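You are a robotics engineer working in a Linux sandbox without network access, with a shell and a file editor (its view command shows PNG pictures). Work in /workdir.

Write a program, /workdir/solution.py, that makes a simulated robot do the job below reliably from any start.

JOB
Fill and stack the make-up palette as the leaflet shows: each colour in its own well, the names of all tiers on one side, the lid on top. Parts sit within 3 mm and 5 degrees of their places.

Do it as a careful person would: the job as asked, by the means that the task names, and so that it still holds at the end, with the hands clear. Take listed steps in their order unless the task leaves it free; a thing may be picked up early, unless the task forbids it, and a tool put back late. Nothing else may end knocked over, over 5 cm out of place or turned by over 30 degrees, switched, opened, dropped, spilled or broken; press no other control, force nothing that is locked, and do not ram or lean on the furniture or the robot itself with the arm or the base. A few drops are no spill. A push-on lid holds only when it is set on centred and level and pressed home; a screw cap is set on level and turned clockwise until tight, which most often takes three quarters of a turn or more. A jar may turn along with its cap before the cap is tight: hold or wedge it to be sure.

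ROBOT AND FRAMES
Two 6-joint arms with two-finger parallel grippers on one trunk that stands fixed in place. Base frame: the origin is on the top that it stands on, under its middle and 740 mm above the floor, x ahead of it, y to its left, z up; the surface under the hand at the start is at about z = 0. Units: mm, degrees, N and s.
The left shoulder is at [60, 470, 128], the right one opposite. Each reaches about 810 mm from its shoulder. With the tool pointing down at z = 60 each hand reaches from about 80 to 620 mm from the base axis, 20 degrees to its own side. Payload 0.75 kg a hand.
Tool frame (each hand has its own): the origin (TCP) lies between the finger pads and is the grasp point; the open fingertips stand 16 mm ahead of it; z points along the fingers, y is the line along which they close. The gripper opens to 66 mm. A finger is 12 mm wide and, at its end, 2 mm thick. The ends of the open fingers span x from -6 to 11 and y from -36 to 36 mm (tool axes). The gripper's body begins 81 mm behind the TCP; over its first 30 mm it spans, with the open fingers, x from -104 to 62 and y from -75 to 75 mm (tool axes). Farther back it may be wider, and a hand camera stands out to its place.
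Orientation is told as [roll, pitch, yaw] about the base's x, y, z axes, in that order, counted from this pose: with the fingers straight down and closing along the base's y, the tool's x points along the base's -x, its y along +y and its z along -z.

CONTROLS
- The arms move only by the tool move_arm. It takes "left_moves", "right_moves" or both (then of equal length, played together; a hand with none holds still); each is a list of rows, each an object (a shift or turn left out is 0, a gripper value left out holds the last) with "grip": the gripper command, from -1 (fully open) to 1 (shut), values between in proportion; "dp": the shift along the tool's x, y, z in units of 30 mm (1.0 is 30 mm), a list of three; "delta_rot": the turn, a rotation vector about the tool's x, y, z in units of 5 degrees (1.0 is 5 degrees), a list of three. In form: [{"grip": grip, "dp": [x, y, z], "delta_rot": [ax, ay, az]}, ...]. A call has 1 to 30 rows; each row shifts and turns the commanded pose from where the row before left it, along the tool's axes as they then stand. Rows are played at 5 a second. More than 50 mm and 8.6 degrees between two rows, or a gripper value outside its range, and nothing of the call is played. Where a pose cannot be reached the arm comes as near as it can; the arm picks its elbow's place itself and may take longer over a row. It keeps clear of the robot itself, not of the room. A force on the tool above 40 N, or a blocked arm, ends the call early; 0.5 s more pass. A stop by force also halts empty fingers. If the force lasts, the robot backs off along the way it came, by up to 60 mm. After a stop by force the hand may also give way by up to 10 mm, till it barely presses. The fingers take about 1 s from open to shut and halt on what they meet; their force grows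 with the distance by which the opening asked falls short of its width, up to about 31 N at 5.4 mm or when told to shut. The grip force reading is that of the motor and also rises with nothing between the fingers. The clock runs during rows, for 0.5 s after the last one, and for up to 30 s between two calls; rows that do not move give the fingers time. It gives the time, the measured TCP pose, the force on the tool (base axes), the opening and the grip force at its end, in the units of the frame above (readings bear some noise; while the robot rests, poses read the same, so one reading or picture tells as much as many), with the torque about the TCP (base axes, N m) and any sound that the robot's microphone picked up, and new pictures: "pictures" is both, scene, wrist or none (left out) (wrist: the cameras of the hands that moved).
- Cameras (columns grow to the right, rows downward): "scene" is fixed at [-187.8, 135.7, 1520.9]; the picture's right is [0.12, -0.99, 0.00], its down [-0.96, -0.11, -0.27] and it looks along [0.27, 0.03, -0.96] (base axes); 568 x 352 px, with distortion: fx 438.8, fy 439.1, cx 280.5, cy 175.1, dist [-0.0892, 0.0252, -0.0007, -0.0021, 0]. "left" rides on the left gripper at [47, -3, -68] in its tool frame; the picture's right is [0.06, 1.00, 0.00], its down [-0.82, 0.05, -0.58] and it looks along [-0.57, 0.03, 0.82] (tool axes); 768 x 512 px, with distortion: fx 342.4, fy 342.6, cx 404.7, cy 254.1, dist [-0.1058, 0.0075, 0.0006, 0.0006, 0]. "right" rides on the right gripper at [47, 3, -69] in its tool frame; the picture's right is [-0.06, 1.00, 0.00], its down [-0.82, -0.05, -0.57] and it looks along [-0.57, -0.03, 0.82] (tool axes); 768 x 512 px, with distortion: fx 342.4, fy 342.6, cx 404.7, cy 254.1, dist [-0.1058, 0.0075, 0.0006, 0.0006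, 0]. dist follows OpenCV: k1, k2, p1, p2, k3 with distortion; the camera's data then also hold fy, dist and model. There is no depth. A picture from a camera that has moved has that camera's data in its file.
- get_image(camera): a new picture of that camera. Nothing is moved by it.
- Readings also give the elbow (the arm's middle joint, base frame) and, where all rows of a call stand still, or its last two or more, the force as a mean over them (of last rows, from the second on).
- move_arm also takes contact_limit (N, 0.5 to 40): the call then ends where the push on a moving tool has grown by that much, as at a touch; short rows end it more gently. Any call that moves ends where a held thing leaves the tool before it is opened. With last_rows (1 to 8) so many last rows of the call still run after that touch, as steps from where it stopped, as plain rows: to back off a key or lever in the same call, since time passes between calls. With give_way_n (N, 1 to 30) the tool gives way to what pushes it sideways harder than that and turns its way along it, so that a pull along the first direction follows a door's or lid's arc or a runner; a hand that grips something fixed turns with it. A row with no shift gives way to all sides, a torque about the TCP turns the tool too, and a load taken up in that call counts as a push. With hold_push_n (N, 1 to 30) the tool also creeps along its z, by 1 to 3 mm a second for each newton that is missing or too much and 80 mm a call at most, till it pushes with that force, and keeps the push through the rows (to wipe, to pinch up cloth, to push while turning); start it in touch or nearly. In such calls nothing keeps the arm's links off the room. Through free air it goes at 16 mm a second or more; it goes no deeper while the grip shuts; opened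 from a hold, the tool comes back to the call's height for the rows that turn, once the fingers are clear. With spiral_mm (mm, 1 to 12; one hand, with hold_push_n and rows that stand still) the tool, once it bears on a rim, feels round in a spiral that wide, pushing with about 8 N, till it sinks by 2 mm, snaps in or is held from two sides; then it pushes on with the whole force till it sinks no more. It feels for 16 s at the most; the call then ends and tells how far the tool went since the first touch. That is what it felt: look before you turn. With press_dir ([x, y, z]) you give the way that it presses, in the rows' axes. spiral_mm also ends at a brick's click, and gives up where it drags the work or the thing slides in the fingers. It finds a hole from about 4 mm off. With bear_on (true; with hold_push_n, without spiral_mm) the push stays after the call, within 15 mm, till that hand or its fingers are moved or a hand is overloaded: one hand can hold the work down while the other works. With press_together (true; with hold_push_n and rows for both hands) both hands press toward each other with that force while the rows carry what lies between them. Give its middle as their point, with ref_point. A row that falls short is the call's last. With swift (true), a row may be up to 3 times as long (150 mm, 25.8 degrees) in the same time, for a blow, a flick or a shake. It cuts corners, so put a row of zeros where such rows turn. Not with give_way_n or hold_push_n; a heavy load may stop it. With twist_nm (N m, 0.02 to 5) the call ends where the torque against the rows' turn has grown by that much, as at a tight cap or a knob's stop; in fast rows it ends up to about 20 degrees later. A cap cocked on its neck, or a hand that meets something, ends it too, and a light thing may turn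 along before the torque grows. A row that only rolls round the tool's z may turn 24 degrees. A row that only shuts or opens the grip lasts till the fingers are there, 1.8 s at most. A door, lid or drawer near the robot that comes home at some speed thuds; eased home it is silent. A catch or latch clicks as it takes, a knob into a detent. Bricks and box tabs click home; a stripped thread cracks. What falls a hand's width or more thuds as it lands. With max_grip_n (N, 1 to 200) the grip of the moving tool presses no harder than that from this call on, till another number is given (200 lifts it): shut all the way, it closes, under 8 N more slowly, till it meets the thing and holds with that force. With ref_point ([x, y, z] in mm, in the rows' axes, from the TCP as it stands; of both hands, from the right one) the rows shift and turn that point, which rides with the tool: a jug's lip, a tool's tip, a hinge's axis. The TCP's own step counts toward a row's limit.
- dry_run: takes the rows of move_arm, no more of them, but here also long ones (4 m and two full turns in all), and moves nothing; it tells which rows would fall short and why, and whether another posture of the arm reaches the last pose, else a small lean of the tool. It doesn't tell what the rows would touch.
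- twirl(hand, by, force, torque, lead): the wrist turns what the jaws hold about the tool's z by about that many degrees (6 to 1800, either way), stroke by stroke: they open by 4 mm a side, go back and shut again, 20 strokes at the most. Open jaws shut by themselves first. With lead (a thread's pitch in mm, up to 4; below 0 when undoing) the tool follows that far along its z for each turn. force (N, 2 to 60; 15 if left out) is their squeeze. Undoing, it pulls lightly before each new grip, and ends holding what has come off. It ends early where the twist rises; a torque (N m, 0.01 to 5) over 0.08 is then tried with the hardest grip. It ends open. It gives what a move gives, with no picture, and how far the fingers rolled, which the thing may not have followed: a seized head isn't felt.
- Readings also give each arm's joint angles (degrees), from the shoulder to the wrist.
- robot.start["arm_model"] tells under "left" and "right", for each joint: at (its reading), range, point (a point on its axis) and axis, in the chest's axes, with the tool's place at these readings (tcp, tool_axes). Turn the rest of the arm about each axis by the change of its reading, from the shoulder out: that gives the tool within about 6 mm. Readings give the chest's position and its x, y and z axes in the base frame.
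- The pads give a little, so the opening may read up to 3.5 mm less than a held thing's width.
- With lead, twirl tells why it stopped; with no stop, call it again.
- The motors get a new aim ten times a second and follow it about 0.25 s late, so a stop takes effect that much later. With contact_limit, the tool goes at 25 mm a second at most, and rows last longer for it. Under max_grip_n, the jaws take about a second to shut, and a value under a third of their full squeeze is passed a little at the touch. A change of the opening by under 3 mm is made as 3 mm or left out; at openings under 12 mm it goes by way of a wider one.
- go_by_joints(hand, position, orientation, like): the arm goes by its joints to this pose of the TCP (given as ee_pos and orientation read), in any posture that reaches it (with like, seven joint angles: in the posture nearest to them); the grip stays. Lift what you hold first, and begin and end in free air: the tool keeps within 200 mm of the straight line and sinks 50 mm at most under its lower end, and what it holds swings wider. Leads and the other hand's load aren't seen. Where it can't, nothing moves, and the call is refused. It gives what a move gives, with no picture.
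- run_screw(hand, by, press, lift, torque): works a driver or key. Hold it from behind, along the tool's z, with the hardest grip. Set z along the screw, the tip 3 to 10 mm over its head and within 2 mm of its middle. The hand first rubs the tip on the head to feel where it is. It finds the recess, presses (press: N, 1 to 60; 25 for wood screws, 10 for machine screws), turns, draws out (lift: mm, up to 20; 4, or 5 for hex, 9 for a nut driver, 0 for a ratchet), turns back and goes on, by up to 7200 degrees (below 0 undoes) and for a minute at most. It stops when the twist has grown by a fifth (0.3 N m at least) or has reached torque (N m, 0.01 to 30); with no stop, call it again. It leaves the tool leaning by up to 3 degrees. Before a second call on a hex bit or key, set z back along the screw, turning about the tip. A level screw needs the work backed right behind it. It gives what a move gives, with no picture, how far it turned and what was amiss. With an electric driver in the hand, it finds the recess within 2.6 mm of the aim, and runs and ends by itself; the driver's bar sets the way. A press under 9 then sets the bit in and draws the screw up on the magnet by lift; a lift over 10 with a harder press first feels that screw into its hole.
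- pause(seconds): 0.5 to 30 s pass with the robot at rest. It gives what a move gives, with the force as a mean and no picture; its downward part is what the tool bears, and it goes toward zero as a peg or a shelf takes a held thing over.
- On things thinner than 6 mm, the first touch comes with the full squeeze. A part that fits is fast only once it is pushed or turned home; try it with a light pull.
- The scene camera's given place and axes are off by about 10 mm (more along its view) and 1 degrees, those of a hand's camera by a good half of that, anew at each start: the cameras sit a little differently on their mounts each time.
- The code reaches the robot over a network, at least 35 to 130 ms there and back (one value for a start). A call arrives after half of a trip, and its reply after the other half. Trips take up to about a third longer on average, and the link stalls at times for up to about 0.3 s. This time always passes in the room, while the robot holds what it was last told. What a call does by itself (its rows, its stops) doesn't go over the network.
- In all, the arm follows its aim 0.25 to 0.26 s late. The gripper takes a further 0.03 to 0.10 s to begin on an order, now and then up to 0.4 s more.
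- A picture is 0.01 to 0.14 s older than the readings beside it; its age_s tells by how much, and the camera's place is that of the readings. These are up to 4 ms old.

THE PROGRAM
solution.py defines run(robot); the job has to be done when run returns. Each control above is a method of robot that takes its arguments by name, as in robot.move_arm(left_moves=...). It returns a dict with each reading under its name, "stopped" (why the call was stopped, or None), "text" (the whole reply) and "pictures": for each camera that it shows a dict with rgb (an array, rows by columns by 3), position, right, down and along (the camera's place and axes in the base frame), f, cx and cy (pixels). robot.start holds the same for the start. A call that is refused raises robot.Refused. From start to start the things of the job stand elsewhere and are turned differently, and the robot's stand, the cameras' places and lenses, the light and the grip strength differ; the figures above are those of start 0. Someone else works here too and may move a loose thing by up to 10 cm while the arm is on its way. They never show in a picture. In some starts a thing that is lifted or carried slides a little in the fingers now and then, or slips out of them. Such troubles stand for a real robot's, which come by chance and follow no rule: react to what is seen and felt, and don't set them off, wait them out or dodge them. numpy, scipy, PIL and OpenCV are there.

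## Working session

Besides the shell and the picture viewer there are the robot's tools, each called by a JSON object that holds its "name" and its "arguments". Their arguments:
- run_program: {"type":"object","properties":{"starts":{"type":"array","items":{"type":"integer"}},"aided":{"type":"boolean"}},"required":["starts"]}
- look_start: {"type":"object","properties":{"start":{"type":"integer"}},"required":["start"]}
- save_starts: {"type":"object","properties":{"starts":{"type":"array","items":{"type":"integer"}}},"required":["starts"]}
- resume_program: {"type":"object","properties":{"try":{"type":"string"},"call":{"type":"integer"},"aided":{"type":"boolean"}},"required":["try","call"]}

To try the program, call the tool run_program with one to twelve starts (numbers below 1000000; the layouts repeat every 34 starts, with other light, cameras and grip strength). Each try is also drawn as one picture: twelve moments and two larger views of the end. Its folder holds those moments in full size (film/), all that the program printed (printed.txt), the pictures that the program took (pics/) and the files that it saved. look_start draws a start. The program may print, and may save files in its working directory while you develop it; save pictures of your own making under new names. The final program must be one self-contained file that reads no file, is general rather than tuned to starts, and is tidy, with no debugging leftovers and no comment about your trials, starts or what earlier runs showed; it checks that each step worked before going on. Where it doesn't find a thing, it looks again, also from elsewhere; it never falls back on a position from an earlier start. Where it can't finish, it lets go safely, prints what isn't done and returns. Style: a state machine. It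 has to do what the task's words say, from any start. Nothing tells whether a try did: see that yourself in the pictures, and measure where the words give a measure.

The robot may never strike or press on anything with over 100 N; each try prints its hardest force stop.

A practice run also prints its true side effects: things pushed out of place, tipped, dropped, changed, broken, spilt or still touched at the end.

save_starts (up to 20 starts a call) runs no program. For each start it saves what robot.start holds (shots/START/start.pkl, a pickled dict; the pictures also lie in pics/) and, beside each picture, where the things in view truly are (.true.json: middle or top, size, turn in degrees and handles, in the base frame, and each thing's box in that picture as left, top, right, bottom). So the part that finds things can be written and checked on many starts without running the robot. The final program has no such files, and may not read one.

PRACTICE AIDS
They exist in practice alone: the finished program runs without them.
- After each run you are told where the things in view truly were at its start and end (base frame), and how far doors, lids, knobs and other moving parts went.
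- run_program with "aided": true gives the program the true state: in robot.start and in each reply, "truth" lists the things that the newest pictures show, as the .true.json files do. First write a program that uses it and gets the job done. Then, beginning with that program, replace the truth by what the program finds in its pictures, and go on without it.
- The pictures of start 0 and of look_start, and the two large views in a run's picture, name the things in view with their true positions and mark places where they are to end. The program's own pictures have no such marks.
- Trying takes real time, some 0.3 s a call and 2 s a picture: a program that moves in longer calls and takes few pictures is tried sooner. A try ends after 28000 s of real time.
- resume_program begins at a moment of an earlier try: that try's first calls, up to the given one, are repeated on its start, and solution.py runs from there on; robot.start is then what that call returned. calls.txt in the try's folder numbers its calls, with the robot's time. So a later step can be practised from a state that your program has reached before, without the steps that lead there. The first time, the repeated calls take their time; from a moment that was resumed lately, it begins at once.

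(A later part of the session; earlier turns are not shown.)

{"name": "run_program", "arguments": {"starts": [3,6,8,13], "aided": true}}

```text
start 3: the program ran to its end; ended at 355 s after 205 calls; force stops 0; side effects: none; picture: runs/016_start3/film.png
truly, at the start (base frame, mm): palette base middle [221.0, 118.0, 11.0], turned -5.0 degrees; pink blush pan middle [350.0, 35.0, 5.0], turned 27.0 degrees; beige blush pan middle [425.0, 81.0, 5.0], turned -172.0 degrees; orange blush pan middle [501.0, 333.0, 5.0], turned -143.0 degrees; pink palette tier middle [258.0, 502.0, 11.0], turned -75.0 degrees; yellow eyeshadow pan middle [648.0, -108.0, 6.0], turned -7.0 degrees; orange eyeshadow pan middle [265.0, 217.0, 6.0], turned 107.0 degrees; red eyeshadow pan middle [403.0, -202.0, 6.0], turned 69.0 degrees; brown eyeshadow pan middle [237.0, 355.0, 6.0], turned -171.0 degrees; teal palette tier middle [355.0, 410.0, 11.0], turned -90.0 degrees; silver eyeshadow pan middle [554.0, -157.0, 6.0], turned -122.0 degrees; green eyeshadow pan middle [137.0, 223.0, 6.0], turned 128.0 degrees; blue eyeshadow pan middle [567.0, -102.0, 6.0], turned -54.0 degrees; purple eyeshadow pan middle [454.0, 184.0, 6.0], turned 168.0 degrees; black eyeshadow pan middle [504.0, 116.0, 6.0], turned -41.0 degrees; white palette tier middle [175.0, -177.0, 11.0], turned 145.0 degrees
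truly, at the end (base frame, mm): palette base middle [219.0, 129.0, 11.0], turned -4.0 degrees; pink blush pan middle [160.0, 133.0, 21.0], turned -4.0 degrees; beige blush pan middle [220.0, 129.0, 21.0], turned -4.0 degrees; orange blush pan middle [501.0, 333.0, 5.0], turned -143.0 degrees; pink palette tier middle [258.0, 502.0, 11.0], turned -75.0 degrees; cream eyeshadow pan middle [477.0, 473.0, 6.0], turned 172.0 degrees; yellow eyeshadow pan middle [648.0, -108.0, 6.0], turned -7.0 degrees; orange eyeshadow pan middle [265.0, 217.0, 6.0], turned 107.0 degrees; red eyeshadow pan middle [403.0, -202.0, 6.0], turned 69.0 degrees; brown eyeshadow pan middle [237.0, 355.0, 6.0], turned -171.0 degrees; teal palette tier middle [355.0, 410.0, 11.0], turned -90.0 degrees; silver eyeshadow pan middle [554.0, -157.0, 6.0], turned -122.0 degrees; green eyeshadow pan middle [137.0, 223.0, 6.0], turned 128.0 degrees; blue eyeshadow pan middle [567.0, -102.0, 6.0], turned -54.0 degrees; purple eyeshadow pan middle [454.0, 184.0, 6.0], turned 168.0 degrees; black eyeshadow pan middle [504.0, 116.0, 6.0], turned -41.0 degrees
calls 205 real 366
orange blush, pink tier, cream pan, yellow pan, orange pan, red pan, brown pan, teal tier, silver pan, green pan, blue pan, purple pan, black pan, white tier, first applicator, second applicator, lid

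start 6: the program ran to its end; ended at 499 s after 294 calls; force stops 0; side effects: none; picture: runs/016_start6/film.png
truly, at the start (base frame, mm): palette base middle [197.0, -57.0, 11.0], turned -132.0 degrees; pink blush pan middle [347.0, -42.0, 5.0], turned 74.0 degrees; beige blush pan middle [483.0, 2.0, 5.0], turned -1.0 degrees; orange blush pan middle [367.0, -131.0, 5.0], turned 98.0 degrees; pink palette tier middle [178.0, 222.0, 11.0], turned 119.0 degrees; cream eyeshadow pan middle [465.0, 284.0, 6.0], turned 64.0 degrees; yellow eyeshadow pan middle [280.0, -231.0, 6.0], turned -57.0 degrees; orange eyeshadow pan middle [344.0, 378.0, 6.0], turned 42.0 degrees; red eyeshadow pan middle [498.0, -182.0, 6.0], turned -80.0 degrees; brown eyeshadow pan middle [409.0, 68.0, 6.0], turned 42.0 degrees; teal palette tier middle [376.0, 195.0, 11.0], turned -175.0 degrees; silver eyeshadow pan middle [406.0, 6.0, 6.0], turned 120.0 degrees; green eyeshadow pan middle [420.0, 124.0, 6.0], turned 136.0 degrees; blue eyeshadow pan middle [348.0, -212.0, 6.0], turned 164.0 degrees; purple eyeshadow pan middle [551.0, 261.0, 6.0], turned -45.0 degrees; black eyeshadow pan middle [354.0, 122.0, 6.0], turned 133.0 degrees
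truly, at the end (base frame, mm): palette base middle [197.0, -57.0, 11.0], turned -132.0 degrees; pink blush pan middle [236.0, -12.0, 21.0], turned 48.0 degrees; beige blush pan middle [196.0, -56.0, 21.0], turned 48.0 degrees; orange blush pan middle [362.0, -129.0, 5.0], turned 97.0 degrees; pink palette tier middle [178.0, 222.0, 11.0], turned 119.0 degrees; cream eyeshadow pan middle [465.0, 284.0, 6.0], turned 64.0 degrees; yellow eyeshadow pan middle [280.0, -231.0, 6.0], turned -57.0 degrees; orange eyeshadow pan middle [344.0, 378.0, 6.0], turned 42.0 degrees; red eyeshadow pan middle [498.0, -182.0, 6.0], turned -80.0 degrees; brown eyeshadow pan middle [409.0, 68.0, 6.0], turned 42.0 degrees; teal palette tier middle [376.0, 195.0, 11.0], turned -175.0 degrees; silver eyeshadow pan middle [406.0, 6.0, 6.0], turned 120.0 degrees; green eyeshadow pan middle [420.0, 124.0, 6.0], turned 136.0 degrees; blue eyeshadow pan middle [348.0, -212.0, 6.0], turned 164.0 degrees; purple eyeshadow pan middle [551.0, 261.0, 6.0], turned -45.0 degrees; black eyeshadow pan middle [354.0, 122.0, 6.0], turned 133.0 degrees
calls 294 real 470
orange blush, pink tier, cream pan, yellow pan, orange pan, red pan, brown pan, teal tier, silver pan, green pan, blue pan, purple pan, black pan, white tier, first applicator, second applicator, lid

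start 8: the program ran to its end; ended at 927 s after 508 calls; force stops 0; side effects: none; picture: runs/016_start8/film.png
truly, at the start (base frame, mm): palette base middle [283.0, 30.0, 11.0], turned 85.0 degrees; pink blush pan middle [465.0, 53.0, 5.0], turned 49.0 degrees; beige blush pan middle [475.0, 301.0, 5.0], turned -91.0 degrees; orange blush pan middle [371.0, 150.0, 5.0], turned -12.0 degrees; pink palette tier middle [125.0, 288.0, 11.0], turned 26.0 degrees; cream eyeshadow pan middle [116.0, 23.0, 6.0], turned -86.0 degrees; yellow eyeshadow pan middle [554.0, -232.0, 6.0], turned -156.0 degrees; orange eyeshadow pan middle [424.0, 349.0, 6.0], turned 128.0 degrees; red eyeshadow pan middle [82.0, 118.0, 6.0], turned -56.0 degrees; brown eyeshadow pan middle [425.0, -301.0, 6.0], turned 52.0 degrees; teal palette tier middle [281.0, 299.0, 11.0], turned -92.0 degrees; silver eyeshadow pan middle [363.0, -438.0, 6.0], turned 145.0 degrees; green eyeshadow pan middle [373.0, 14.0, 6.0], turned -162.0 degrees; blue eyeshadow pan middle [255.0, -377.0, 6.0], turned 62.0 degrees; purple eyeshadow pan middle [196.0, 73.0, 6.0], turned 32.0 degrees; black eyeshadow pan middle [196.0, -66.0, 6.0], turned -179.0 degrees
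truly, at the end (base frame, mm): palette base middle [280.0, 32.0, 11.0], turned 85.0 degrees; pink palette tier middle [279.0, 32.0, 27.0], turned 85.0 degrees; teal palette tier middle [279.0, 32.0, 43.0], turned 85.0 degrees; white palette tier middle [279.0, 32.0, 59.0], turned 85.0 degrees; eyeshadow applicator middle [439.0, -49.0, 5.0], turned 10.0 degrees; eyeshadow applicator middle [274.0, -14.0, 69.0], turned 85.0 degrees; palette lid middle [318.0, -223.0, 8.0], turned -65.0 degrees; face tissues box middle [650.0, -580.0, 60.0], turned -81.0 degrees; pen pot middle [650.0, 580.0, 50.0], turned -99.0 degrees
calls 508 real 818
.25  48.  ] 84.6 moved [ 0.   -0.    0.08] tilt 0.0 q 0.0
white tier: the white tier is not where it was
CHOOSE white tier [call 507]
FINISH white tier [call 507]
Not in place: second applicator, lid

start 13: the program ran to its end; ended at 574 s after 232 calls; force stops 1, the hardest at 49 N; side effects: none; picture: runs/016_start13/film.png
truly, at the start (base frame, mm): palette base middle [149.0, 226.0, 11.0], turned -66.0 degrees; pink blush pan middle [440.0, 247.0, 5.0], turned 1.0 degrees; beige blush pan middle [359.0, 100.0, 5.0], turned -142.0 degrees; orange blush pan middle [534.0, 434.0, 5.0], turned 29.0 degrees; pink palette tier middle [271.0, 370.0, 11.0], turned -93.0 degrees; cream eyeshadow pan middle [186.0, 364.0, 6.0], turned -43.0 degrees; yellow eyeshadow pan middle [124.0, -70.0, 6.0], turned -14.0 degrees; orange eyeshadow pan middle [391.0, 459.0, 6.0], turned 70.0 degrees; red eyeshadow pan middle [392.0, 10.0, 6.0], turned 143.0 degrees; brown eyeshadow pan middle [248.0, 228.0, 6.0], turned -100.0 degrees; teal palette tier middle [450.0, 542.0, 11.0], turned 3.0 degrees; silver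 eyeshadow pan middle [425.0, -54.0, 6.0], turned 129.0 degrees; green eyeshadow pan middle [298.0, 161.0, 6.0], turned 84.0 degrees; blue eyeshadow pan middle [352.0, 295.0, 6.0], turned 87.0 degrees; purple eyeshadow pan middle [383.0, 379.0, 6.0], turned -155.0 degrees; black eyeshadow pan middle [278.0, 91.0, 6.0], turned 155.0 degrees
truly, at the end (base frame, mm): palette base middle [151.0, 228.0, 11.0], turned -66.0 degrees; pink blush pan middle [126.0, 283.0, 21.0], turned -65.0 degrees; beige blush pan middle [151.0, 228.0, 21.0], turned -66.0 degrees; orange blush pan middle [176.0, 174.0, 21.0], turned -66.0 degrees; pink palette tier middle [107.0, 263.0, 23.0], turned -79.0 degrees; cream eyeshadow pan middle [186.0, 364.0, 6.0], turned -43.0 degrees; yellow eyeshadow pan middle [124.0, -70.0, 6.0], turned -14.0 degrees; orange eyeshadow pan middle [391.0, 459.0, 6.0], turned 70.0 degrees; red eyeshadow pan middle [392.0, 10.0, 6.0], turned 143.0 degrees; brown eyeshadow pan middle [248.0, 228.0, 6.0], turned -100.0 degrees; teal palette tier middle [450.0, 542.0, 11.0], turned 3.0 degrees; silver eyeshadow pan middle [425.0, -54.0, 6.0], turned 129.0 degrees; green eyeshadow pan middle [298.0, 161.0, 6.0], turned 84.0 degrees; blue eyeshadow pan middle [352.0, 295.0, 6.0], turned 87.0 degrees; purple eyeshadow pan middle [383.0, 379.0, 6.0], turned -155.0 degrees; black eyeshadow pan middle [278.0, 91.0, 6.0], turned 155.0 degrees
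calls 232 real 580
Not in place: pink tier, cream pan, yellow pan, orange pan, red pan, brown pan, teal tier, silver pan, green pan, blue pan, purple pan, black pan, white tier, first applicator, second applicator, lid
```

```bash
cd /workdir; cut -c1-170 runs/016_start3/out.txt | head -120
```

```text
SURVEY base [call 0]
  calibration [(array([0.32, 0.71]), np.float64(0.99), array([-0.04, -0.01, -0.24,  0.21, -0.02, -4.31,  2.44, -1.18, -1.22,  0.22,  0.34, -0.28,  0.49, -0.9 , -0.47,  0.
  found base [222.9  117.75  -1.18] 175.1
  found pink tier [259.98 500.87  -1.06] 104.6
  found teal tier [356.89 409.5   -0.84] 90.0
  found white tier [ 176.75 -177.76   -0.46] 145.2
  found first applicator [470.63   5.24  -0.31] 71.3
  found second applicator [442.51 -90.39  -1.26] 154.9
  found lid [ 325.22 -136.55   -0.18] 88.3
  missing set() front 567.0
CHOOSE base [call 38]
READ_NAME base [call 38]
  sight base [222.74 117.99  -0.79] 174.7 moved [ 0.18 -0.22  0.39] tilt 0.0 q 0.64
  lettering {180: np.float32(0.15152588)}
CHOOSE base [call 39]
  plan left turn 0 0 pitch 0 cost 0.0 spot False
APPROACH pink blush [call 39]
  sight pink blush [352.35  34.83  -0.18] 27.3 moved [ 0.53  0.23 -0.18] tilt 0.0 q 1.0
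GRASP pink blush [call 41]
  at grasp [ 0.54  0.2  -0.46]
  gripped 29.2 [0.03 0.16 1.21] [-0.15 -0.84  0.17] q 0.67
LIFT pink blush [call 45]
ALIGN pink blush [call 46]
  held [-0.12 -0.24  0.42] [-0.43  0.08 -0.27] slid 0.6 q 0.61 opening 29.2
  sight base [223.32 117.6   -0.5 ] -5.0 moved [ 0.62 -0.33  0.28] tilt 0.0 q 0.73
LOWER pink blush [call 47]
  at 14 miss 0.93 [ 0.76  0.54 -0.87]
  at 11 miss 1.12 [1.06 0.03 0.53]
  at 10 miss 0.72 [-0.36  0.61 -0.67]
  short 1.518902547246661
  down [-0.57  0.19  1.42] F [-0.7, 2.9, 18.6]
RELEASE pink blush [call 53]
CHECK pink blush [call 55]
  sight base [223.45 117.47  -0.57] -5.1 moved [ 0.14 -0.12 -0.07] tilt 0.0 q 0.73
  check [-0.8  -0.57 -0.2 ] tilt 3.0 high 1.0 q 0.67 TRUE [-0.2 -0.2  0. ] yaw -0 tilt 0
CHOOSE pink blush [call 56]
  plan left turn 0 0 pitch 0 cost 0.0 spot False
APPROACH beige blush [call 56]
  sight beige blush [427.35  80.25   0.05] 8.5 moved [ 0.19 -0.12  0.05] tilt 0.0 q 1.0
GRASP beige blush [call 57]
  at grasp [-0.8   0.57 -3.01]
  gripped 29.2 [1.02 0.05 4.65] [-0.15 -0.22  0.08] q 0.67
LIFT beige blush [call 61]
ALIGN beige blush [call 62]
  held [ 0.01 -0.34  0.27] [-1.37 -0.24 -0.39] slid 0.9 q 0.56 opening 29.2
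  sight base [223.39 117.47  -0.67] -5.1 moved [-0.06 -0.01 -0.09] tilt 0.0 q 0.74
LOWER beige blush [call 63]
  at 14 miss 0.37 [ 0.17 -0.28 -0.12]
  at 11 miss 1.91 [-1.73 -0.28 -0.03]
  at 10 miss 1.32 [ 1.18  0.62 -0.43]
  at 9 miss 1.16 [ 0.47  0.81 -0.53]
  at 8.5 miss 0.61 [0.17 0.41 0.07]
  short 4.9668941579136
  down [ 0.47 -0.9   4.97] F [-0.8, 4.7, 22.2]
beige blush: it does not go down
LIFT beige blush [call 71]
ALIGN beige blush [call 72]
  held [-0.01 -0.36  0.32] [-1.49 -0.19 -0.38] slid 0.9 q 0.56 opening 29.2
  sight base [223.35 117.31  -0.5 ] -5.1 moved [-0.03 -0.16  0.17] tilt 0.0 q 0.74
LOWER beige blush [call 73]
  at 14 miss 0.96 [-0.88 -0.02 -0.39]
  at 11 miss 1.19 [-0.99 -0.63 -0.6 ]
  at 10 miss 1.39 [ 1.12  0.78 -0.  ]
  at 9 miss 0.51 [ 0.42  0.17 -0.5 ]
  short 4.997715608261508
  down [ 0.51 -0.15  5.  ] F [-1.9, 3.4, 25.4]
beige blush: it does not go down
LIFT beige blush [call 80]
ALIGN beige blush [call 81]
  held [ 0.15 -0.06  0.  ] [-0.2  -0.4  -0.07] slid 0.3 q 0.61 opening 29.2
  sight base [223.1  117.36  -0.53] -5.1 moved [-0.25  0.02 -0.03] tilt 0.0 q 0.75
LOWER beige blush [call 82]
  at 14 miss 1.02 [0.87 0.34 0.04]
  at 11 miss 1.31 [ 0.37  1.03 -0.46]
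  at 10 miss 1.43 [-1.23  0.42 -1.67]
  at 9 miss 0.52 [-0.33 -0.28 -0.57]
  short 4.731723304062598
  down [ 0.36 -1.59  4.73] F [-2.6, 4.5, 21.5]
RELEASE beige blush [call 89]
CHECK beige blush [call 91]
  sight base [223.34 117.59  -0.7 ] -5.0 moved [ 0.22  0.25 -0.17] tilt 0.0 q 0.72
  check [ 0.21 -1.05  1.25] tilt 7.0 high 3.8 q 0.97 TRUE [ 0.2 -2.   0. ] yaw 180 tilt 10
beige blush: it does not sit in its place
CHOOSE beige blush [call 92]
  plan left turn 180 -180 pitch 0 cost 0.0 spot False
APPROACH beige blush [call 92]
  sight beige blush [222.59 114.68  17.68] -5.0 moved [-1.35 -0.59 -0.97] tilt 10.3 q 0.83
GRASP beige blush [call 94]
  at grasp [ 0.27 -0.08 -0.8 ]
  gripped 30.2 [-0.25 -1.15  2.46] [-10.86   0.32   0.27] q 0.67
LIFT beige blush [call 98]
ALIGN beige blush [call 99]
  held [-0.07  0.07  0.26] [ 0.89  0.35 -0.36] slid 0.6 q 0.69 opening 30.2
  sight base [223.05 117.49  -0.4 ] -5.2 moved [-0.28 -0.12  0.3 ] tilt 0.0 q 0.76
LOWER beige blush [call 100]
  at 14 miss 0.98 [-0.64 -0.41 -0.51]
  at 11 miss 0.8 [ 0.57  0.38 -0.52]
  short 4.082308765477286
  down [ 1.45 -1.45  2.08] F [0.1, 3.1, 12.6]
RELEASE beige blush [call 105]
CHECK beige blush [call 107]
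  sight base [222.74 121.45  -0.61] -5.0 moved [-0.67  3.91 -0.21] tilt 0.0 q 0.7
  check [ 0.2  -0.86  1.7 ] tilt 8.7 high 4.5 q 1.0 TRUE [-0.9 -1.1  0. ] yaw -2 tilt 11
beige blush: it does not sit in its place
CHOOSE beige blush [call 108]
  plan left turn 0 0 pitch 0 cost 0.0 spot False
APPROACH beige blush [call 108]
  sight beige blush [222.19 119.15  17.86] 172.7 moved [ 0.92 -0.32 -1.3 ] tilt 10.8 q 0.76
GRASP beige blush [call 110]
  at grasp [-0.14 -0.34 -0.07]
  gripped 30.2 [-0.96  1.14  2.75] [10.59  0.32  0.11] q 0.69
LIFT beige blush [call 114]
ALIGN beige blush [call 115]
  held [ 0.29 -0.1  -0.09] [-0.44 -0.6   0.06] slid 0.5 q 0.69 opening 30.2
  sight base [222.64 121.82  -0.39] -5.0 moved [-0.13  0.36  0.22] tilt 0.0 q 0.76
LOWER beige blush [call 116]
  at 14 miss 0.52 [ 0.31 -0.24 -0.38]
  at 11 miss 0.74 [ 0.61  0.25 -0.49]
  short 3.8053730459625044
  down [ 0.6  -1.08  2.5 ] F [-0.2, 2.9, 14.5]
```

```bash
cd /workdir; grep -v '^CHOOSE\|^LIFT\|^RELEASE\|^ALIGN\|^GRASP\|^LOWER\|^CHECK\|^APPROACH\|  at 1[14]\|sight' runs/016_start8/out.txt | cut -c1-150 | head -190
```

```text
SURVEY base [call 0]
  calibration [(array([0.39, 0.75]), np.float64(0.99), array([-1.3 , -0.42, -0.51,  3.67, -0.52, -1.78,  6.65,  4.17, -8.74,  0.27,  0.44, -0.21, -1.5
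  found base [284.12  30.66  -0.88] 84.6
  found pink tier [127.12 289.47  -1.07] 25.3
  found cream pan [116.75  24.39   0.  ] 169.6
  found teal tier [282.85 299.31  -0.09] 87.3
  found white tier [ 135.6  -268.28   -0.71] 128.5
  found first applicator [ 194.15 -137.     -0.51] -1.0
  found second applicator [438.81 -49.31  -0.33] 9.8
  found lid [ 317.78 -222.86    0.23] 114.5
  missing set() front 525.0
READ_NAME base [call 38]
  lettering {0: np.float32(0.13433191)}
  plan left turn 180 -180 pitch 0 cost 1.4 spot False
  at grasp [-0.86 -0.59 -0.55]
  gripped 29.4 [ 1.17 -0.04  4.9 ] [ 0.33 -0.17 -0.09] q 0.0
pink blush: the fingers did not get it
  plan left turn 180 -180 pitch 0 cost 6.5 spot False
  at grasp [ 0.85 -0.36 -0.32]
  gripped 29.4 [-0.28 -0.13  4.77] [-0.15 -0.01 -0.01] q 0.0
pink blush: the fingers did not get it
  plan left turn 270 0 pitch -20 cost 6.7 spot False
  at grasp [0.76 0.85 0.16]
  gripped 47.4 [-0.13 -2.48  2.95] [-0.1  -0.59  1.52] q 0.56
  held [-0.11  0.72  0.83] [ 2.23 -0.53  0.27] slid 1.8 q 0.56 opening 47.4
  short 6.277599835363368
  down [-0.52 -0.54  6.2 ] F [-1.7, -0.2, 19.0]
  check [ 0.94 -0.94 -0.73] tilt 2.4 high -0.1 q 0.92 TRUE [0.7 0.8 0. ] yaw 0 tilt 0
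  plan left turn 0 0 pitch 0 cost 0.0 spot False
  at grasp [-0.16 -1.17 -0.57]
  gripped 29.4 [0.78 0.06 3.23] [-0.27 -0.44  0.28] q 0.64
  held [0.34 0.16 0.46] [ 1.01 -1.3  -0.18] slid 1.3 q 0.64 opening 29.4
  at 10 miss 0.28 [-0.23 -0.07 -1.11]
  short 3.706567652693778
  down [ 0.43 -0.87  3.61] F [-0.2, 0.7, 12.6]
beige blush: it does not go down
  held [0.18 0.36 0.7 ] [ 1.49 -0.73  0.23] slid 1.4 q 0.56 opening 29.4
  short 4.064507124123857
  down [ 0.88 -2.79  3.96] F [-0.8, 1.9, 11.0]
beige blush: it does not go down
  held [0.06 0.36 0.91] [2.05 0.2  0.2 ] slid 1.5 q 0.5 opening 29.4
  at 10 miss 0.93 [ 0.28  0.71 -1.42]
  at 9 miss 1.24 [-0.8  -0.73  0.3 ]
  at 8.5 miss 1.1 [ 0.69 -0.69  1.47]
  at 8 miss 1.03 [0.04 1.03 1.14]
  short 4.267506729411714
  down [ 1.01 -0.28  4.07] F [0.8, 1.6, 18.8]
  check [1.81 0.23 2.09] tilt 5.7 high 4.2 q 0.78 TRUE [-0.7 -3.1  0. ] yaw 180 tilt 11
beige blush: it does not sit in its place
  plan left turn 0 0 pitch 0 cost 0.0 spot False
  at grasp [-0.54 -0.52  0.03]
  gripped 29.9 [-1.67 -1.41  4.96] [-8.03 -1.04 -0.29] q 0.67
  held [ 2.43  0.99 -3.11] [ 0.47 -1.01 -0.34] slid 4.5 q 0.64 opening 29.9
  short 4.116706787847569
  down [ 0.75 -0.84  4.12] F [-0.2, 0.7, 17.7]
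beige blush: it does not go down
  held [-0.01 -0.02 -0.02] [-0.12 -0.07  0.02] slid 0.1 q 0.64 opening 29.9
  at 10 miss 1.13 [ 0.4   1.03 -0.99]
  at 9 miss 1.32 [ 0.8   1.01 -0.17]
  at 8.5 miss 0.76 [-0.71  0.    0.23]
  short 4.0767162932514225
  down [-0.02 -0.69  4.09] F [1.7, 0.1, 17.1]
beige blush: it does not go down
  held [ 0.19  0.11 -0.3 ] [ 0.31 -0.19  0.16] slid 0.5 q 0.64 opening 29.9
  short 4.121431839741426
  down [ 0.68 -0.66  4.03] F [1.2, 0.4, 17.5]
  check [0.33 0.55 0.65] tilt 1.4 high 1.1 q 0.97 TRUE [0. 0. 0.] yaw 179 tilt 0
  plan left turn 0 0 pitch 0 cost 0.0 spot False
  at grasp [-0.88 -0.52  0.96]
  gripped 29.4 [-1.46  0.01  2.52] [-0.18  0.24 -0.01] q 0.72
  held [-0.07  0.09  0.19] [ 0.39 -0.15  0.07] slid 0.4 q 0.69 opening 29.4
  short 2.5011101218197354
  down [-0.18  0.15  2.4 ] F [-0.6, 1.6, 19.0]
  check [-0.46  0.05  0.12] tilt 5.0 high 2.0 q 0.86 TRUE [0.2 0.2 0. ] yaw 179 tilt 0
READ_NAME pink tier [call 153]
  lettering {0: np.float32(0.06944692)}
  plan left turn 0 0 pitch 0 cost 0.0 spot False
  at grasp [0.23 0.23 0.53]
  gripped 53.6 [-0.37  0.04  0.85] [ 0.   -0.4  -0.06] q 0.7
  held [ 0.08  0.03 -0.17] [ 0.15  0.04 -0.01] slid 0.3 q 0.66 opening 53.6
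  at 10 miss 0.65 [-0.14 -0.12 -0.99]
  short 0.8957270514870928
  down [ 0.24 -0.55  0.11] F [1.6, -2.2, 9.4]
  check [ 0.44 -0.54 -0.33] tilt 0.5 high 0.0 q 0.68 TRUE [-0.1  1.   0. ] yaw 0 tilt 0
  plan left turn 195 -195 pitch 0 cost 0.0 spot False
  at grasp [ 0.51 -0.73 -0.74]
  gripped 26.0 [0.78 0.17 2.97] [ 0.21 -0.23 -0.31] q 0.67
  held [ 0.69 -0.03  0.73] [-0.36 -1.52  0.01] slid 1.3 q 0.58 opening 26.0
  short 3.9417935032997704
  down [ 0.38 -1.1   3.04] F [1.2, -3.9, 15.8]
  check [-0.24  0.19 -0.39] tilt 3.6 high 0.5 q 0.83 TRUE [0.7 0.7 0. ] yaw -90 tilt 0
  plan right turn 255 -255 pitch -28 cost 12.0 spot False
  at grasp [-1.    0.84 -0.91]
  gripped 26.0 [-0.06 -0.27  2.77] [ 0.82 -0.28  0.09] q 0.0
yellow pan: the fingers did not get it
  plan right turn 0 0 pitch 0 cost 12.0 spot False
  at grasp [-0.93  1.56  1.08]
  gripped 25.8 [-0.92 -0.05  1.19] [-0.22 -0.36  0.21] q 0.69
  held [-0.3   0.06  0.57] [ 0.36 -0.12 -0.  ] slid 0.7 q 0.0 opening 25.8
yellow pan: it has shifted in the fingers
PUT_BACK yellow pan [call 200]
  at 10 miss 0.78 [-0.67 -0.26 -0.96]
  down [ 1.05 -0.26  0.22] F [0.7, 0.7, 2.9]
  plan right turn 0 0 pitch 0 cost 12.0 spot False
  at grasp [-1.52  0.05 -0.24]
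  gripped 25.8 [-1.15  0.05  1.45] [ 0.21 -0.19  0.51] q 0.69
  held [-0.    0.12  0.17] [ 0.54 -0.59 -0.  ] slid 0.4 q 0.64 opening 25.8
  short 1.499437078615344
  down [ 0.07 -0.02  1.5 ] F [-0.4, -1.4, 8.6]
  check [ 0.27  0.21 -0.  ] tilt 1.3 high 0.3 q 1.0 TRUE [-0.6 -0.2  0. ] yaw 52 tilt 0
  plan left turn 0 0 pitch 0 cost 0.0 spot False
  at grasp [-0.82  1.3  -0.56]
  gripped 25.8 [-1.31 -0.01  2.97] [-0.27 -0.07  0.05] q 0.67
  held [-0.52  0.09  0.8 ] [0.46 0.54 0.  ] slid 1.1 q 0.64 opening 25.8
  short 2.890225838303145
  down [ 0.31 -0.08  2.73] F [0.1, -0.8, 16.2]
  check [-0.22  0.62 -0.16] tilt 0.7 high 0.0 q 1.0 TRUE [ 0. -0.  0.] yaw 14 tilt 0
  plan left turn 30 -30 pitch 0 cost 0.0 spot False
  at grasp [ 0.82 -0.26 -0.35]
  gripped 25.8 [0.47 0.35 1.02] [ 0.01  0.19 -0.14] q 0.72
  held [ 0.02 -0.05  0.2 ] [-0.   -0.39 -0.  ] slid 0.3 q 0.72 opening 25.8
  at 10 miss 0.79 [ 0.26 -0.68  0.13]
  short 0.7332665317858797
  down [-0.24  1.07  0.63] F [-1.6, 1.4, 13.5]
  check [-0.43  0.62 -0.38] tilt 0.7 high -0.2 q 1.0 TRUE [-0.4  0.1  0. ] yaw 171 tilt 0
  plan right turn 0 0 pitch -20 cost 4.7 spot False
  at grasp [ 0.03 -0.34  0.47]
  gripped 25.8 [ 0.11  0.11 -0.01] [ 0.37 -0.66 -0.39] q 0.0
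brown pan: the fingers did not get it
  plan right turn 30 -30 pitch -20 cost 4.7 spot False
  at grasp [ 0.71 -1.2  -0.51]
  gripped 26.0 [1.9  1.19 1.83] [ 0.85 -0.87 -0.04] q 0.69
  held [ 0.58  0.03 -0.41] [-0.61 -0.56 -0.  ] slid 0.8 q 0.72 opening 26.0
  short 4.062623746826894
  down [-0.3   1.74  3.16] F [0.5, 0.0, 14.8]
  check [ 0.03  0.67 -0.13] tilt 1.4 high 0.2 q 1.0 TRUE [-0.7 -0.7  0. ] yaw -21 tilt 0
READ_NAME teal tier [call 282]
  lettering {0: np.float32(0.006433805)}
  lettering {0: np.float32(0.006433805), 180: np.float32(0.07787745)}
  plan left turn 0 0 pitch 0 cost 0.0 spot False
  at grasp [-1.21 -0.96  0.1 ]
  gripped 53.6 [-1.17  0.21  1.29] [ 0.71  0.11 -0.04] q 0.68
  held [ 0.09  0.   -0.05] [ 0.18 -0.19  0.03] slid 0.5 q 0.68 opening 53.6
  at 10 miss 1.03 [-0.46 -0.47 -0.79]
  short 1.6848609151770404
  down [ 0.33 -0.88  1.3 ] F [0.1, -0.1, 14.1]
  check [ 0.22 -0.93 -0.69] tilt 0.2 high -0.5 q 0.71 TRUE [ 0. -0.  0.] yaw 0 tilt 0
  plan right turn 0 0 pitch 0 cost 0.0 spot False
  at grasp [-0.64  0.91  0.63]
  gripped 25.8 [-1.17 -0.19 -0.23] [-0.34  1.29  9.46] q 0.56
  held [0.08 0.03 0.32] [-0.29  0.16  0.  ] slid 0.4 q 0.58 opening 25.8
  at 10 miss 0.21 [-0.19  0.09 -1.59]
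  short 2.485306691069596
  down [-0.18  1.31  1.07] F [0.0, 0.1, 10.4]
  check [-0.43 -0.24  0.38] tilt 6.8 high 2.0 q 0.86 TRUE [0.7 0.7 0. ] yaw 28 tilt 0
  plan left turn 0 0 pitch 0 cost 0.0 spot False
  at grasp [-1.5  -0.86 -1.11]
  gripped 25.8 [-1.61  0.04  4.99] [-0.    0.03  0.51] q 0.67
  held [-0.43  0.09  0.78] [ 0.45  0.38 -0.  ] slid 1.0 q 0.61 opening 25.8
  short 4.910508730490747
  down [-0.81 -0.22  4.92] F [0.4, -0.7, 18.9]
green pan: it does not go down
  held [-0.64  0.03  1.02] [0.1  0.82 0.  ] slid 1.4 q 0.58 opening 25.8
  at 10 miss 0.35 [-0.31 -0.11 -1.73]
  short 4.884321597853976
  down [ 0.6  -1.58  4.9 ] F [0.4, 1.3, 16.9]
green pan: it does not go down
  held [-0.58  0.07  0.93] [0.28 0.74 0.  ] slid 1.3 q 0.61 opening 25.8
  at 10 miss 1.64 [ 0.55 -1.48 -1.21]
  at 9 miss 0.87 [-0.13 -0.75  2.67]
  at 8.5 miss 1.33 [-0.07  1.28  1.21]
  at 8 miss 0.97 [ 0.2   0.86 -1.8 ]
  short 4.827009226545073
  down [ 1.31 -1.    4.83] F [0.0, -1.8, 16.8]
  check [ 0.2   0.66 -0.03] tilt 0.8 high 0.2 q 1.0 TRUE [ 0.4 -0.8  0. ] yaw 33 tilt 0
  plan right turn 0 0 pitch 0 cost 0.0 spot False
  at grasp [-0.64  0.49 -0.53]
  gripped 25.8 [-0.68 -0.08  1.56] [-0.25  0.1   0.11] q 0.72
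  held [-0.09  0.04  0.15] [ 0.08 -0.1  -0.  ] slid 0.2 q 0.72 opening 25.8
  at 10 miss 0.49 [ 0.31 -0.31  3.46]
  short 4.732713826272928
  down [2.13 1.8  4.43] F [-3.5, -7.9, 7.6]
blue pan: it does not go down
  held [ 0.2  -0.13  0.45] [-1.14 -2.31 -0.  ] slid 1.1 q 0.72 opening 25.8
  short 1.511812457799195
  down [-0.46 -0.22  1.51] F [-2.0, -4.6, 8.7]
  check [ 0.23  0.54 -0.2 ] tilt 0.2 high -0.2 q 1.0 TRUE [0. 0. 0.] yaw -37 tilt 0
  plan left turn 0 0 pitch 0 cost 0.0 spot False
  at grasp [ 0.91 -0.02 -0.15]
  gripped 26.2 [0.94 0.08 2.5 ] [ 0.44  0.27 -0.07] q 0.72
```

```bash
cd /workdir && ls && ls runs | tail -20 && wc -l src/*.py && cat src/a_head.py src/b_geom.py src/c_parts.py
```

```text
__pycache__
common.py
exp
mk.sh
pics
runs
shots
solution.py
src
start0
truecams.pkl
v
009_start2
010_start2
011_start2
012_start2
012_start5
012_start9
013_start2
014_start5
015_start10
015_start11
015_start12
015_start13
015_start3
015_start6
015_start7
015_start8
016_start13
016_start3
016_start6
016_start8
   13 src/a_head.py
  128 src/b_geom.py
   84 src/c_parts.py
  117 src/d_view.py
  144 src/e_edges.py
  152 src/f_find.py
  108 src/g_calib.py
  111 src/h_arm.py
  156 src/i_table.py
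  117 src/j_plan.py
  328 src/z_job.py
 1458 total
"""Fill and stack the make-up palette with two arms and their wrist cameras.

Lengths are in mm and angles in degrees. A pose is a 4x4 matrix. A part's own frame has its
origin in the middle of its underside, z up and x along its length; a tier's name is on its -y side.
"""
import itertools
from collections import Counter
from dataclasses import dataclass

import cv2
import numpy as np
from scipy.spatial.transform import Rotation


# ---------------------------------------------------------------------------------------- geometry

def rot(axis, angle):
    """The pose that turns by angle about axis 0, 1 or 2."""
    c, s = np.cos(np.radians(angle)), np.sin(np.radians(angle))
    i, j = (axis + 1) % 3, (axis + 2) % 3
    pose = np.eye(4)
    pose[i, i], pose[i, j], pose[j, i], pose[j, j] = c, -s, s, c
    return pose


def shift(x=0.0, y=0.0, z=0.0):
    pose = np.eye(4)
    pose[:3, 3] = x, y, z
    return pose


def level(x, y, z, yaw):
    return shift(x, y, z) @ rot(2, yaw)


def nudge(change):
    """The pose of a shift (three numbers) and a rotation vector (three numbers)."""
    pose = shift(*change[:3])
    pose[:3, :3] = cv2.Rodrigues(np.radians(np.asarray(change[3:], float)))[0]
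    return pose


def inv(pose):
    return np.linalg.inv(pose)


def carry(pose, points):
    return np.asarray(points, float) @ pose[:3, :3].T + pose[:3, 3]


def turn_of(pose):
    return Rotation.from_matrix(pose[:3, :3]).as_rotvec(degrees=True)


def yaw_of(pose):
    return np.degrees(np.arctan2(pose[1, 0], pose[0, 0]))


def tilt_of(pose):
    return np.degrees(np.arccos(min(abs(pose[2, 2]), 1.0)))


def wrap(angle, period=360.0):
    return (angle + period / 2) % period - period / 2


def length(vectors):
    return np.linalg.norm(vectors, axis=-1)


def apart(pose, other):
    """The level distance between two poses."""
    return length(pose[:2, 3] - other[:2, 3])


def solve(residuals, x, spread, rounds=6, width=1.0):
    """Robust least squares; spread tells how far each unknown may be expected to lie from zero."""
    x, spread = np.array(x, float), np.asarray(spread, float)
    for _ in range(rounds):
        r = residuals(x)
        slopes = np.array([(residuals(x + d) - r) / 1e-3 for d in np.eye(len(x)) * 1e-3])
        weighted = slopes / (1 + (r / width) ** 2)
        step = np.linalg.solve(weighted @ slopes.T + np.diag(spread ** -2), weighted @ r + x / spread ** 2)
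        x -= step
        if np.abs(step).max() < 0.005:
            break
    return x


# -------------------------------------------------------------------------------------- kinematics

SIDE = {"left": 1, "right": -1}
UPPER_ARM, FOREARM, HAND = (60.0, 0.0, 300.0), 300.0, 199.7
TIP = 16.0                                      # the fingertips stand this far ahead of the TCP
FULL_OPENING = 66.0
POINTING_DOWN = np.diag([-1.0, 1.0, -1.0, 1.0])


def shoulder(hand):
    return np.array([60.0, 470.0 * SIDE[hand], 128.1])


def forward(hand, joints):
    """The tool's pose for the joints: heading, shoulder, elbow, roll, pitch and spin."""
    return (shift(*shoulder(hand)) @ rot(2, joints[0]) @ rot(1, joints[1]) @ shift(*UPPER_ARM)
            @ rot(1, joints[2]) @ shift(z=FOREARM)
            @ rot(2, joints[3]) @ rot(1, joints[4]) @ rot(2, joints[5]) @ shift(z=HAND))


def inverse(hand, tool):
    """The joints for a tool pose; a pose out of reach gives an elbow that is all but stretched."""
    wrist = tool[:3, 3] - HAND * tool[:3, 2] - shoulder(hand)
    upper = length(UPPER_ARM)
    reach = min(length(wrist), upper + FOREARM - 0.5)
    crank = np.arctan2(UPPER_ARM[0], UPPER_ARM[2])
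    bend = np.arccos(np.clip((reach ** 2 - upper ** 2 - FOREARM ** 2) / (2 * upper * FOREARM), -1, 1))
    lift = np.arccos(np.clip((reach ** 2 + upper ** 2 - FOREARM ** 2) / (2 * upper * reach), -1, 1))
    arm = np.degrees([np.arctan2(wrist[1], wrist[0]),
                      np.arctan2(length(wrist[:2]), wrist[2]) - lift - crank, bend + crank])
    rest = (rot(2, arm[0]) @ rot(1, arm[1] + arm[2])).T @ tool
    return np.r_[arm, np.degrees([np.arctan2(rest[1, 2], rest[0, 2]), np.arccos(np.clip(rest[2, 2], -1, 1)),
                                  np.arctan2(rest[2, 1], -rest[2, 0])])]


def tool_pose(position, yaw, pitch=0.0, roll=0.0):
    """A tool pointing down, then leaning by pitch about its closing line and by roll across it."""
    return level(*position, yaw) @ rot(1, pitch) @ rot(0, roll) @ POINTING_DOWN


def read_tool(reply, hand):
    pose = shift(*reply[hand + "_ee_pos"])
    pose[:3, :3] = Rotation.from_euler("xyz", reply[hand + "_orientation"], degrees=True).as_matrix()
    return pose @ POINTING_DOWN


def read_camera(picture):
    pose = shift(*picture["position"])
    axes = np.transpose([picture["right"], picture["down"], picture["along"]])
    pose[:3, :3] = Rotation.from_matrix(axes).as_matrix()
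    return pose


# ------------------------------------------------------------------------------------------- parts

def ring(a, b, radius, z, centre=0.0, step=4.0):
    """Points round a rounded rectangle of half sizes a and b, with their outward normals."""
    points, normals = [], []
    for k in range(4):
        along, out = (b, a) if k % 2 == 0 else (a, b)
        quarter = rot(2, 90 * k)
        for t in np.linspace(-1, 1, 2 * int(np.ceil((along - radius) / step)) + 1)[1::2]:
            points.append(carry(quarter, [out, t * (along - radius), z]))
            normals.append(quarter[:3, 0])
        for t in np.linspace(0, 90, 2 * int(1.6 * radius / step) + 1)[1::2]:
            normals.append((quarter @ rot(2, t))[:3, 0])
            points.append(carry(quarter, [out - radius, along - radius, z]) + radius * normals[-1])
    return np.array(points) + [centre, 0, 0], np.array(normals)


@dataclass(frozen=True)
class Shape:
    size: tuple                 # length, width, height
    face: tuple                 # length and width of the coloured top face
    step: int                   # the turn from one way of gripping it to the next
    symmetry: int               # the turn after which it is right in its place again
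    force: float                # how hard it is gripped, in N
    wells: tuple = ()           # middles of its wells along x
    well: tuple = ()            # half length, half width and corner radius of a well's mouth

    def outline(self, margin=0.0, z=0.0):
        a, b = np.array(self.size[:2]) / 2 + margin
        return ring(a, b, b if self is ROUND else max(margin, 1.0), z)[0]


ROUND = Shape((27.0, 27.0, 11.0), (24.8, 24.8), 15, 15, 12.0)
BLUSH = Shape((48.0, 30.0, 11.0), (46.0, 28.0), 90, 180, 12.0)
APPLICATOR = Shape((77.6, 10.8, 11.4), (44.8, 10.8), 180, 180, 12.0)
BASE = Shape((200.0, 54.0, 21.0), (194.0, 48.0), 180, 180, 20.0, (-60.0, 0.0, 60.0), (24.5, 15.5, 1.5))
EYES = Shape((200.0, 54.0, 21.0), (194.0, 48.0), 180, 360, 20.0, (-73.0, -36.5, 0.0, 36.5, 73.0), (14.0, 14.0, 14.0))
TOOLS = Shape((200.0, 54.0, 21.0), (194.0, 48.0), 180, 360, 20.0, (-47.0, 47.0), (40.6, 6.6, 1.5))
LID = Shape((200.0, 54.0, 17.0), (200.0, 54.0), 180, 180, 20.0)
PANS, SLABS = (ROUND, BLUSH), (BASE, EYES, TOOLS, LID)
SHOULDER = 16.0                                 # height of a tier's ledge and of its wells' floors
CHAMFER = 0.8
GRIP_HEIGHT = 8.5                               # how far above its underside a part is gripped
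RAISED = 3.0                                    # a part higher than this lies on another

# The parts in the leaflet's order; a tier's wells are filled from the left, facing its name.
# Colours are logarithms relative to the table: brightness, red over green, green over blue.
# The glossy parts range from one colour in the shade to another in glare.
PALETTE = {
    "base": (BASE, ((-1.5, -0.16, -0.37), (-0.4, -0.17, -0.35))),
    "pink blush": (BLUSH, (0.14, 0.25, -0.44)),
    "beige blush": (BLUSH, (0.13, 0.01, -0.10)),
    "orange blush": (BLUSH, (-0.17, 0.46, 0.00)),
    "pink tier": (EYES, ((-0.2, 0.13, -0.26), (0.3, -0.02, -0.27))),
    "cream pan": (ROUND, (0.35, -0.15, -0.18)),
    "yellow pan": (ROUND, (-0.13, 0.01, 0.81)),
    "orange pan": (ROUND, (-0.28, 0.42, 0.44)),
    "red pan": (ROUND, (-0.61, 0.98, -0.42)),
    "brown pan": (ROUND, (-0.68, 0.17, -0.09)),
    "teal tier": (EYES, ((-0.25, -0.49, -0.29), (0.2, -0.41, -0.29))),
    "silver pan": (ROUND, ((0.05, -0.17, -0.33), (0.2, -0.17, -0.33))),
    "green pan": (ROUND, (-0.35, -0.78, 0.26)),
    "blue pan": (ROUND, (-0.26, -0.66, -0.89)),
    "purple pan": (ROUND, (-0.21, 0.35, -1.04)),
    "black pan": (ROUND, (-0.93, -0.16, -0.34)),
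    "white tier": (TOOLS, ((0.2, -0.14, -0.24), (0.5, -0.2, -0.29))),
    "first applicator": (APPLICATOR, ((-1.15, -0.14, -0.33), (-0.25, -0.11, -0.28))),
    "second applicator": (APPLICATOR, ((-1.15, -0.14, -0.33), (-0.25, -0.11, -0.28))),
    "lid": (LID, ((-0.4, 0.28, -0.85), (0.13, 0.0, -0.53))),
}
SPONGE = (0.07, 0.26, -0.41)                    # the colour of an applicator's tips


def shape_of(name):
    return PALETTE[name][0]


def place_of(name):
    """The tier that a part goes on, and the part's pose on it."""
    before = list(PALETTE)[:list(PALETTE).index(name)]
    tier = [other for other in before if shape_of(other) in SLABS][-1]
    along = 0.0 if shape_of(name) in SLABS else shape_of(tier).wells[len(before) - before.index(tier) - 1]
    return tier, shift(along, 0, SHOULDER)
```

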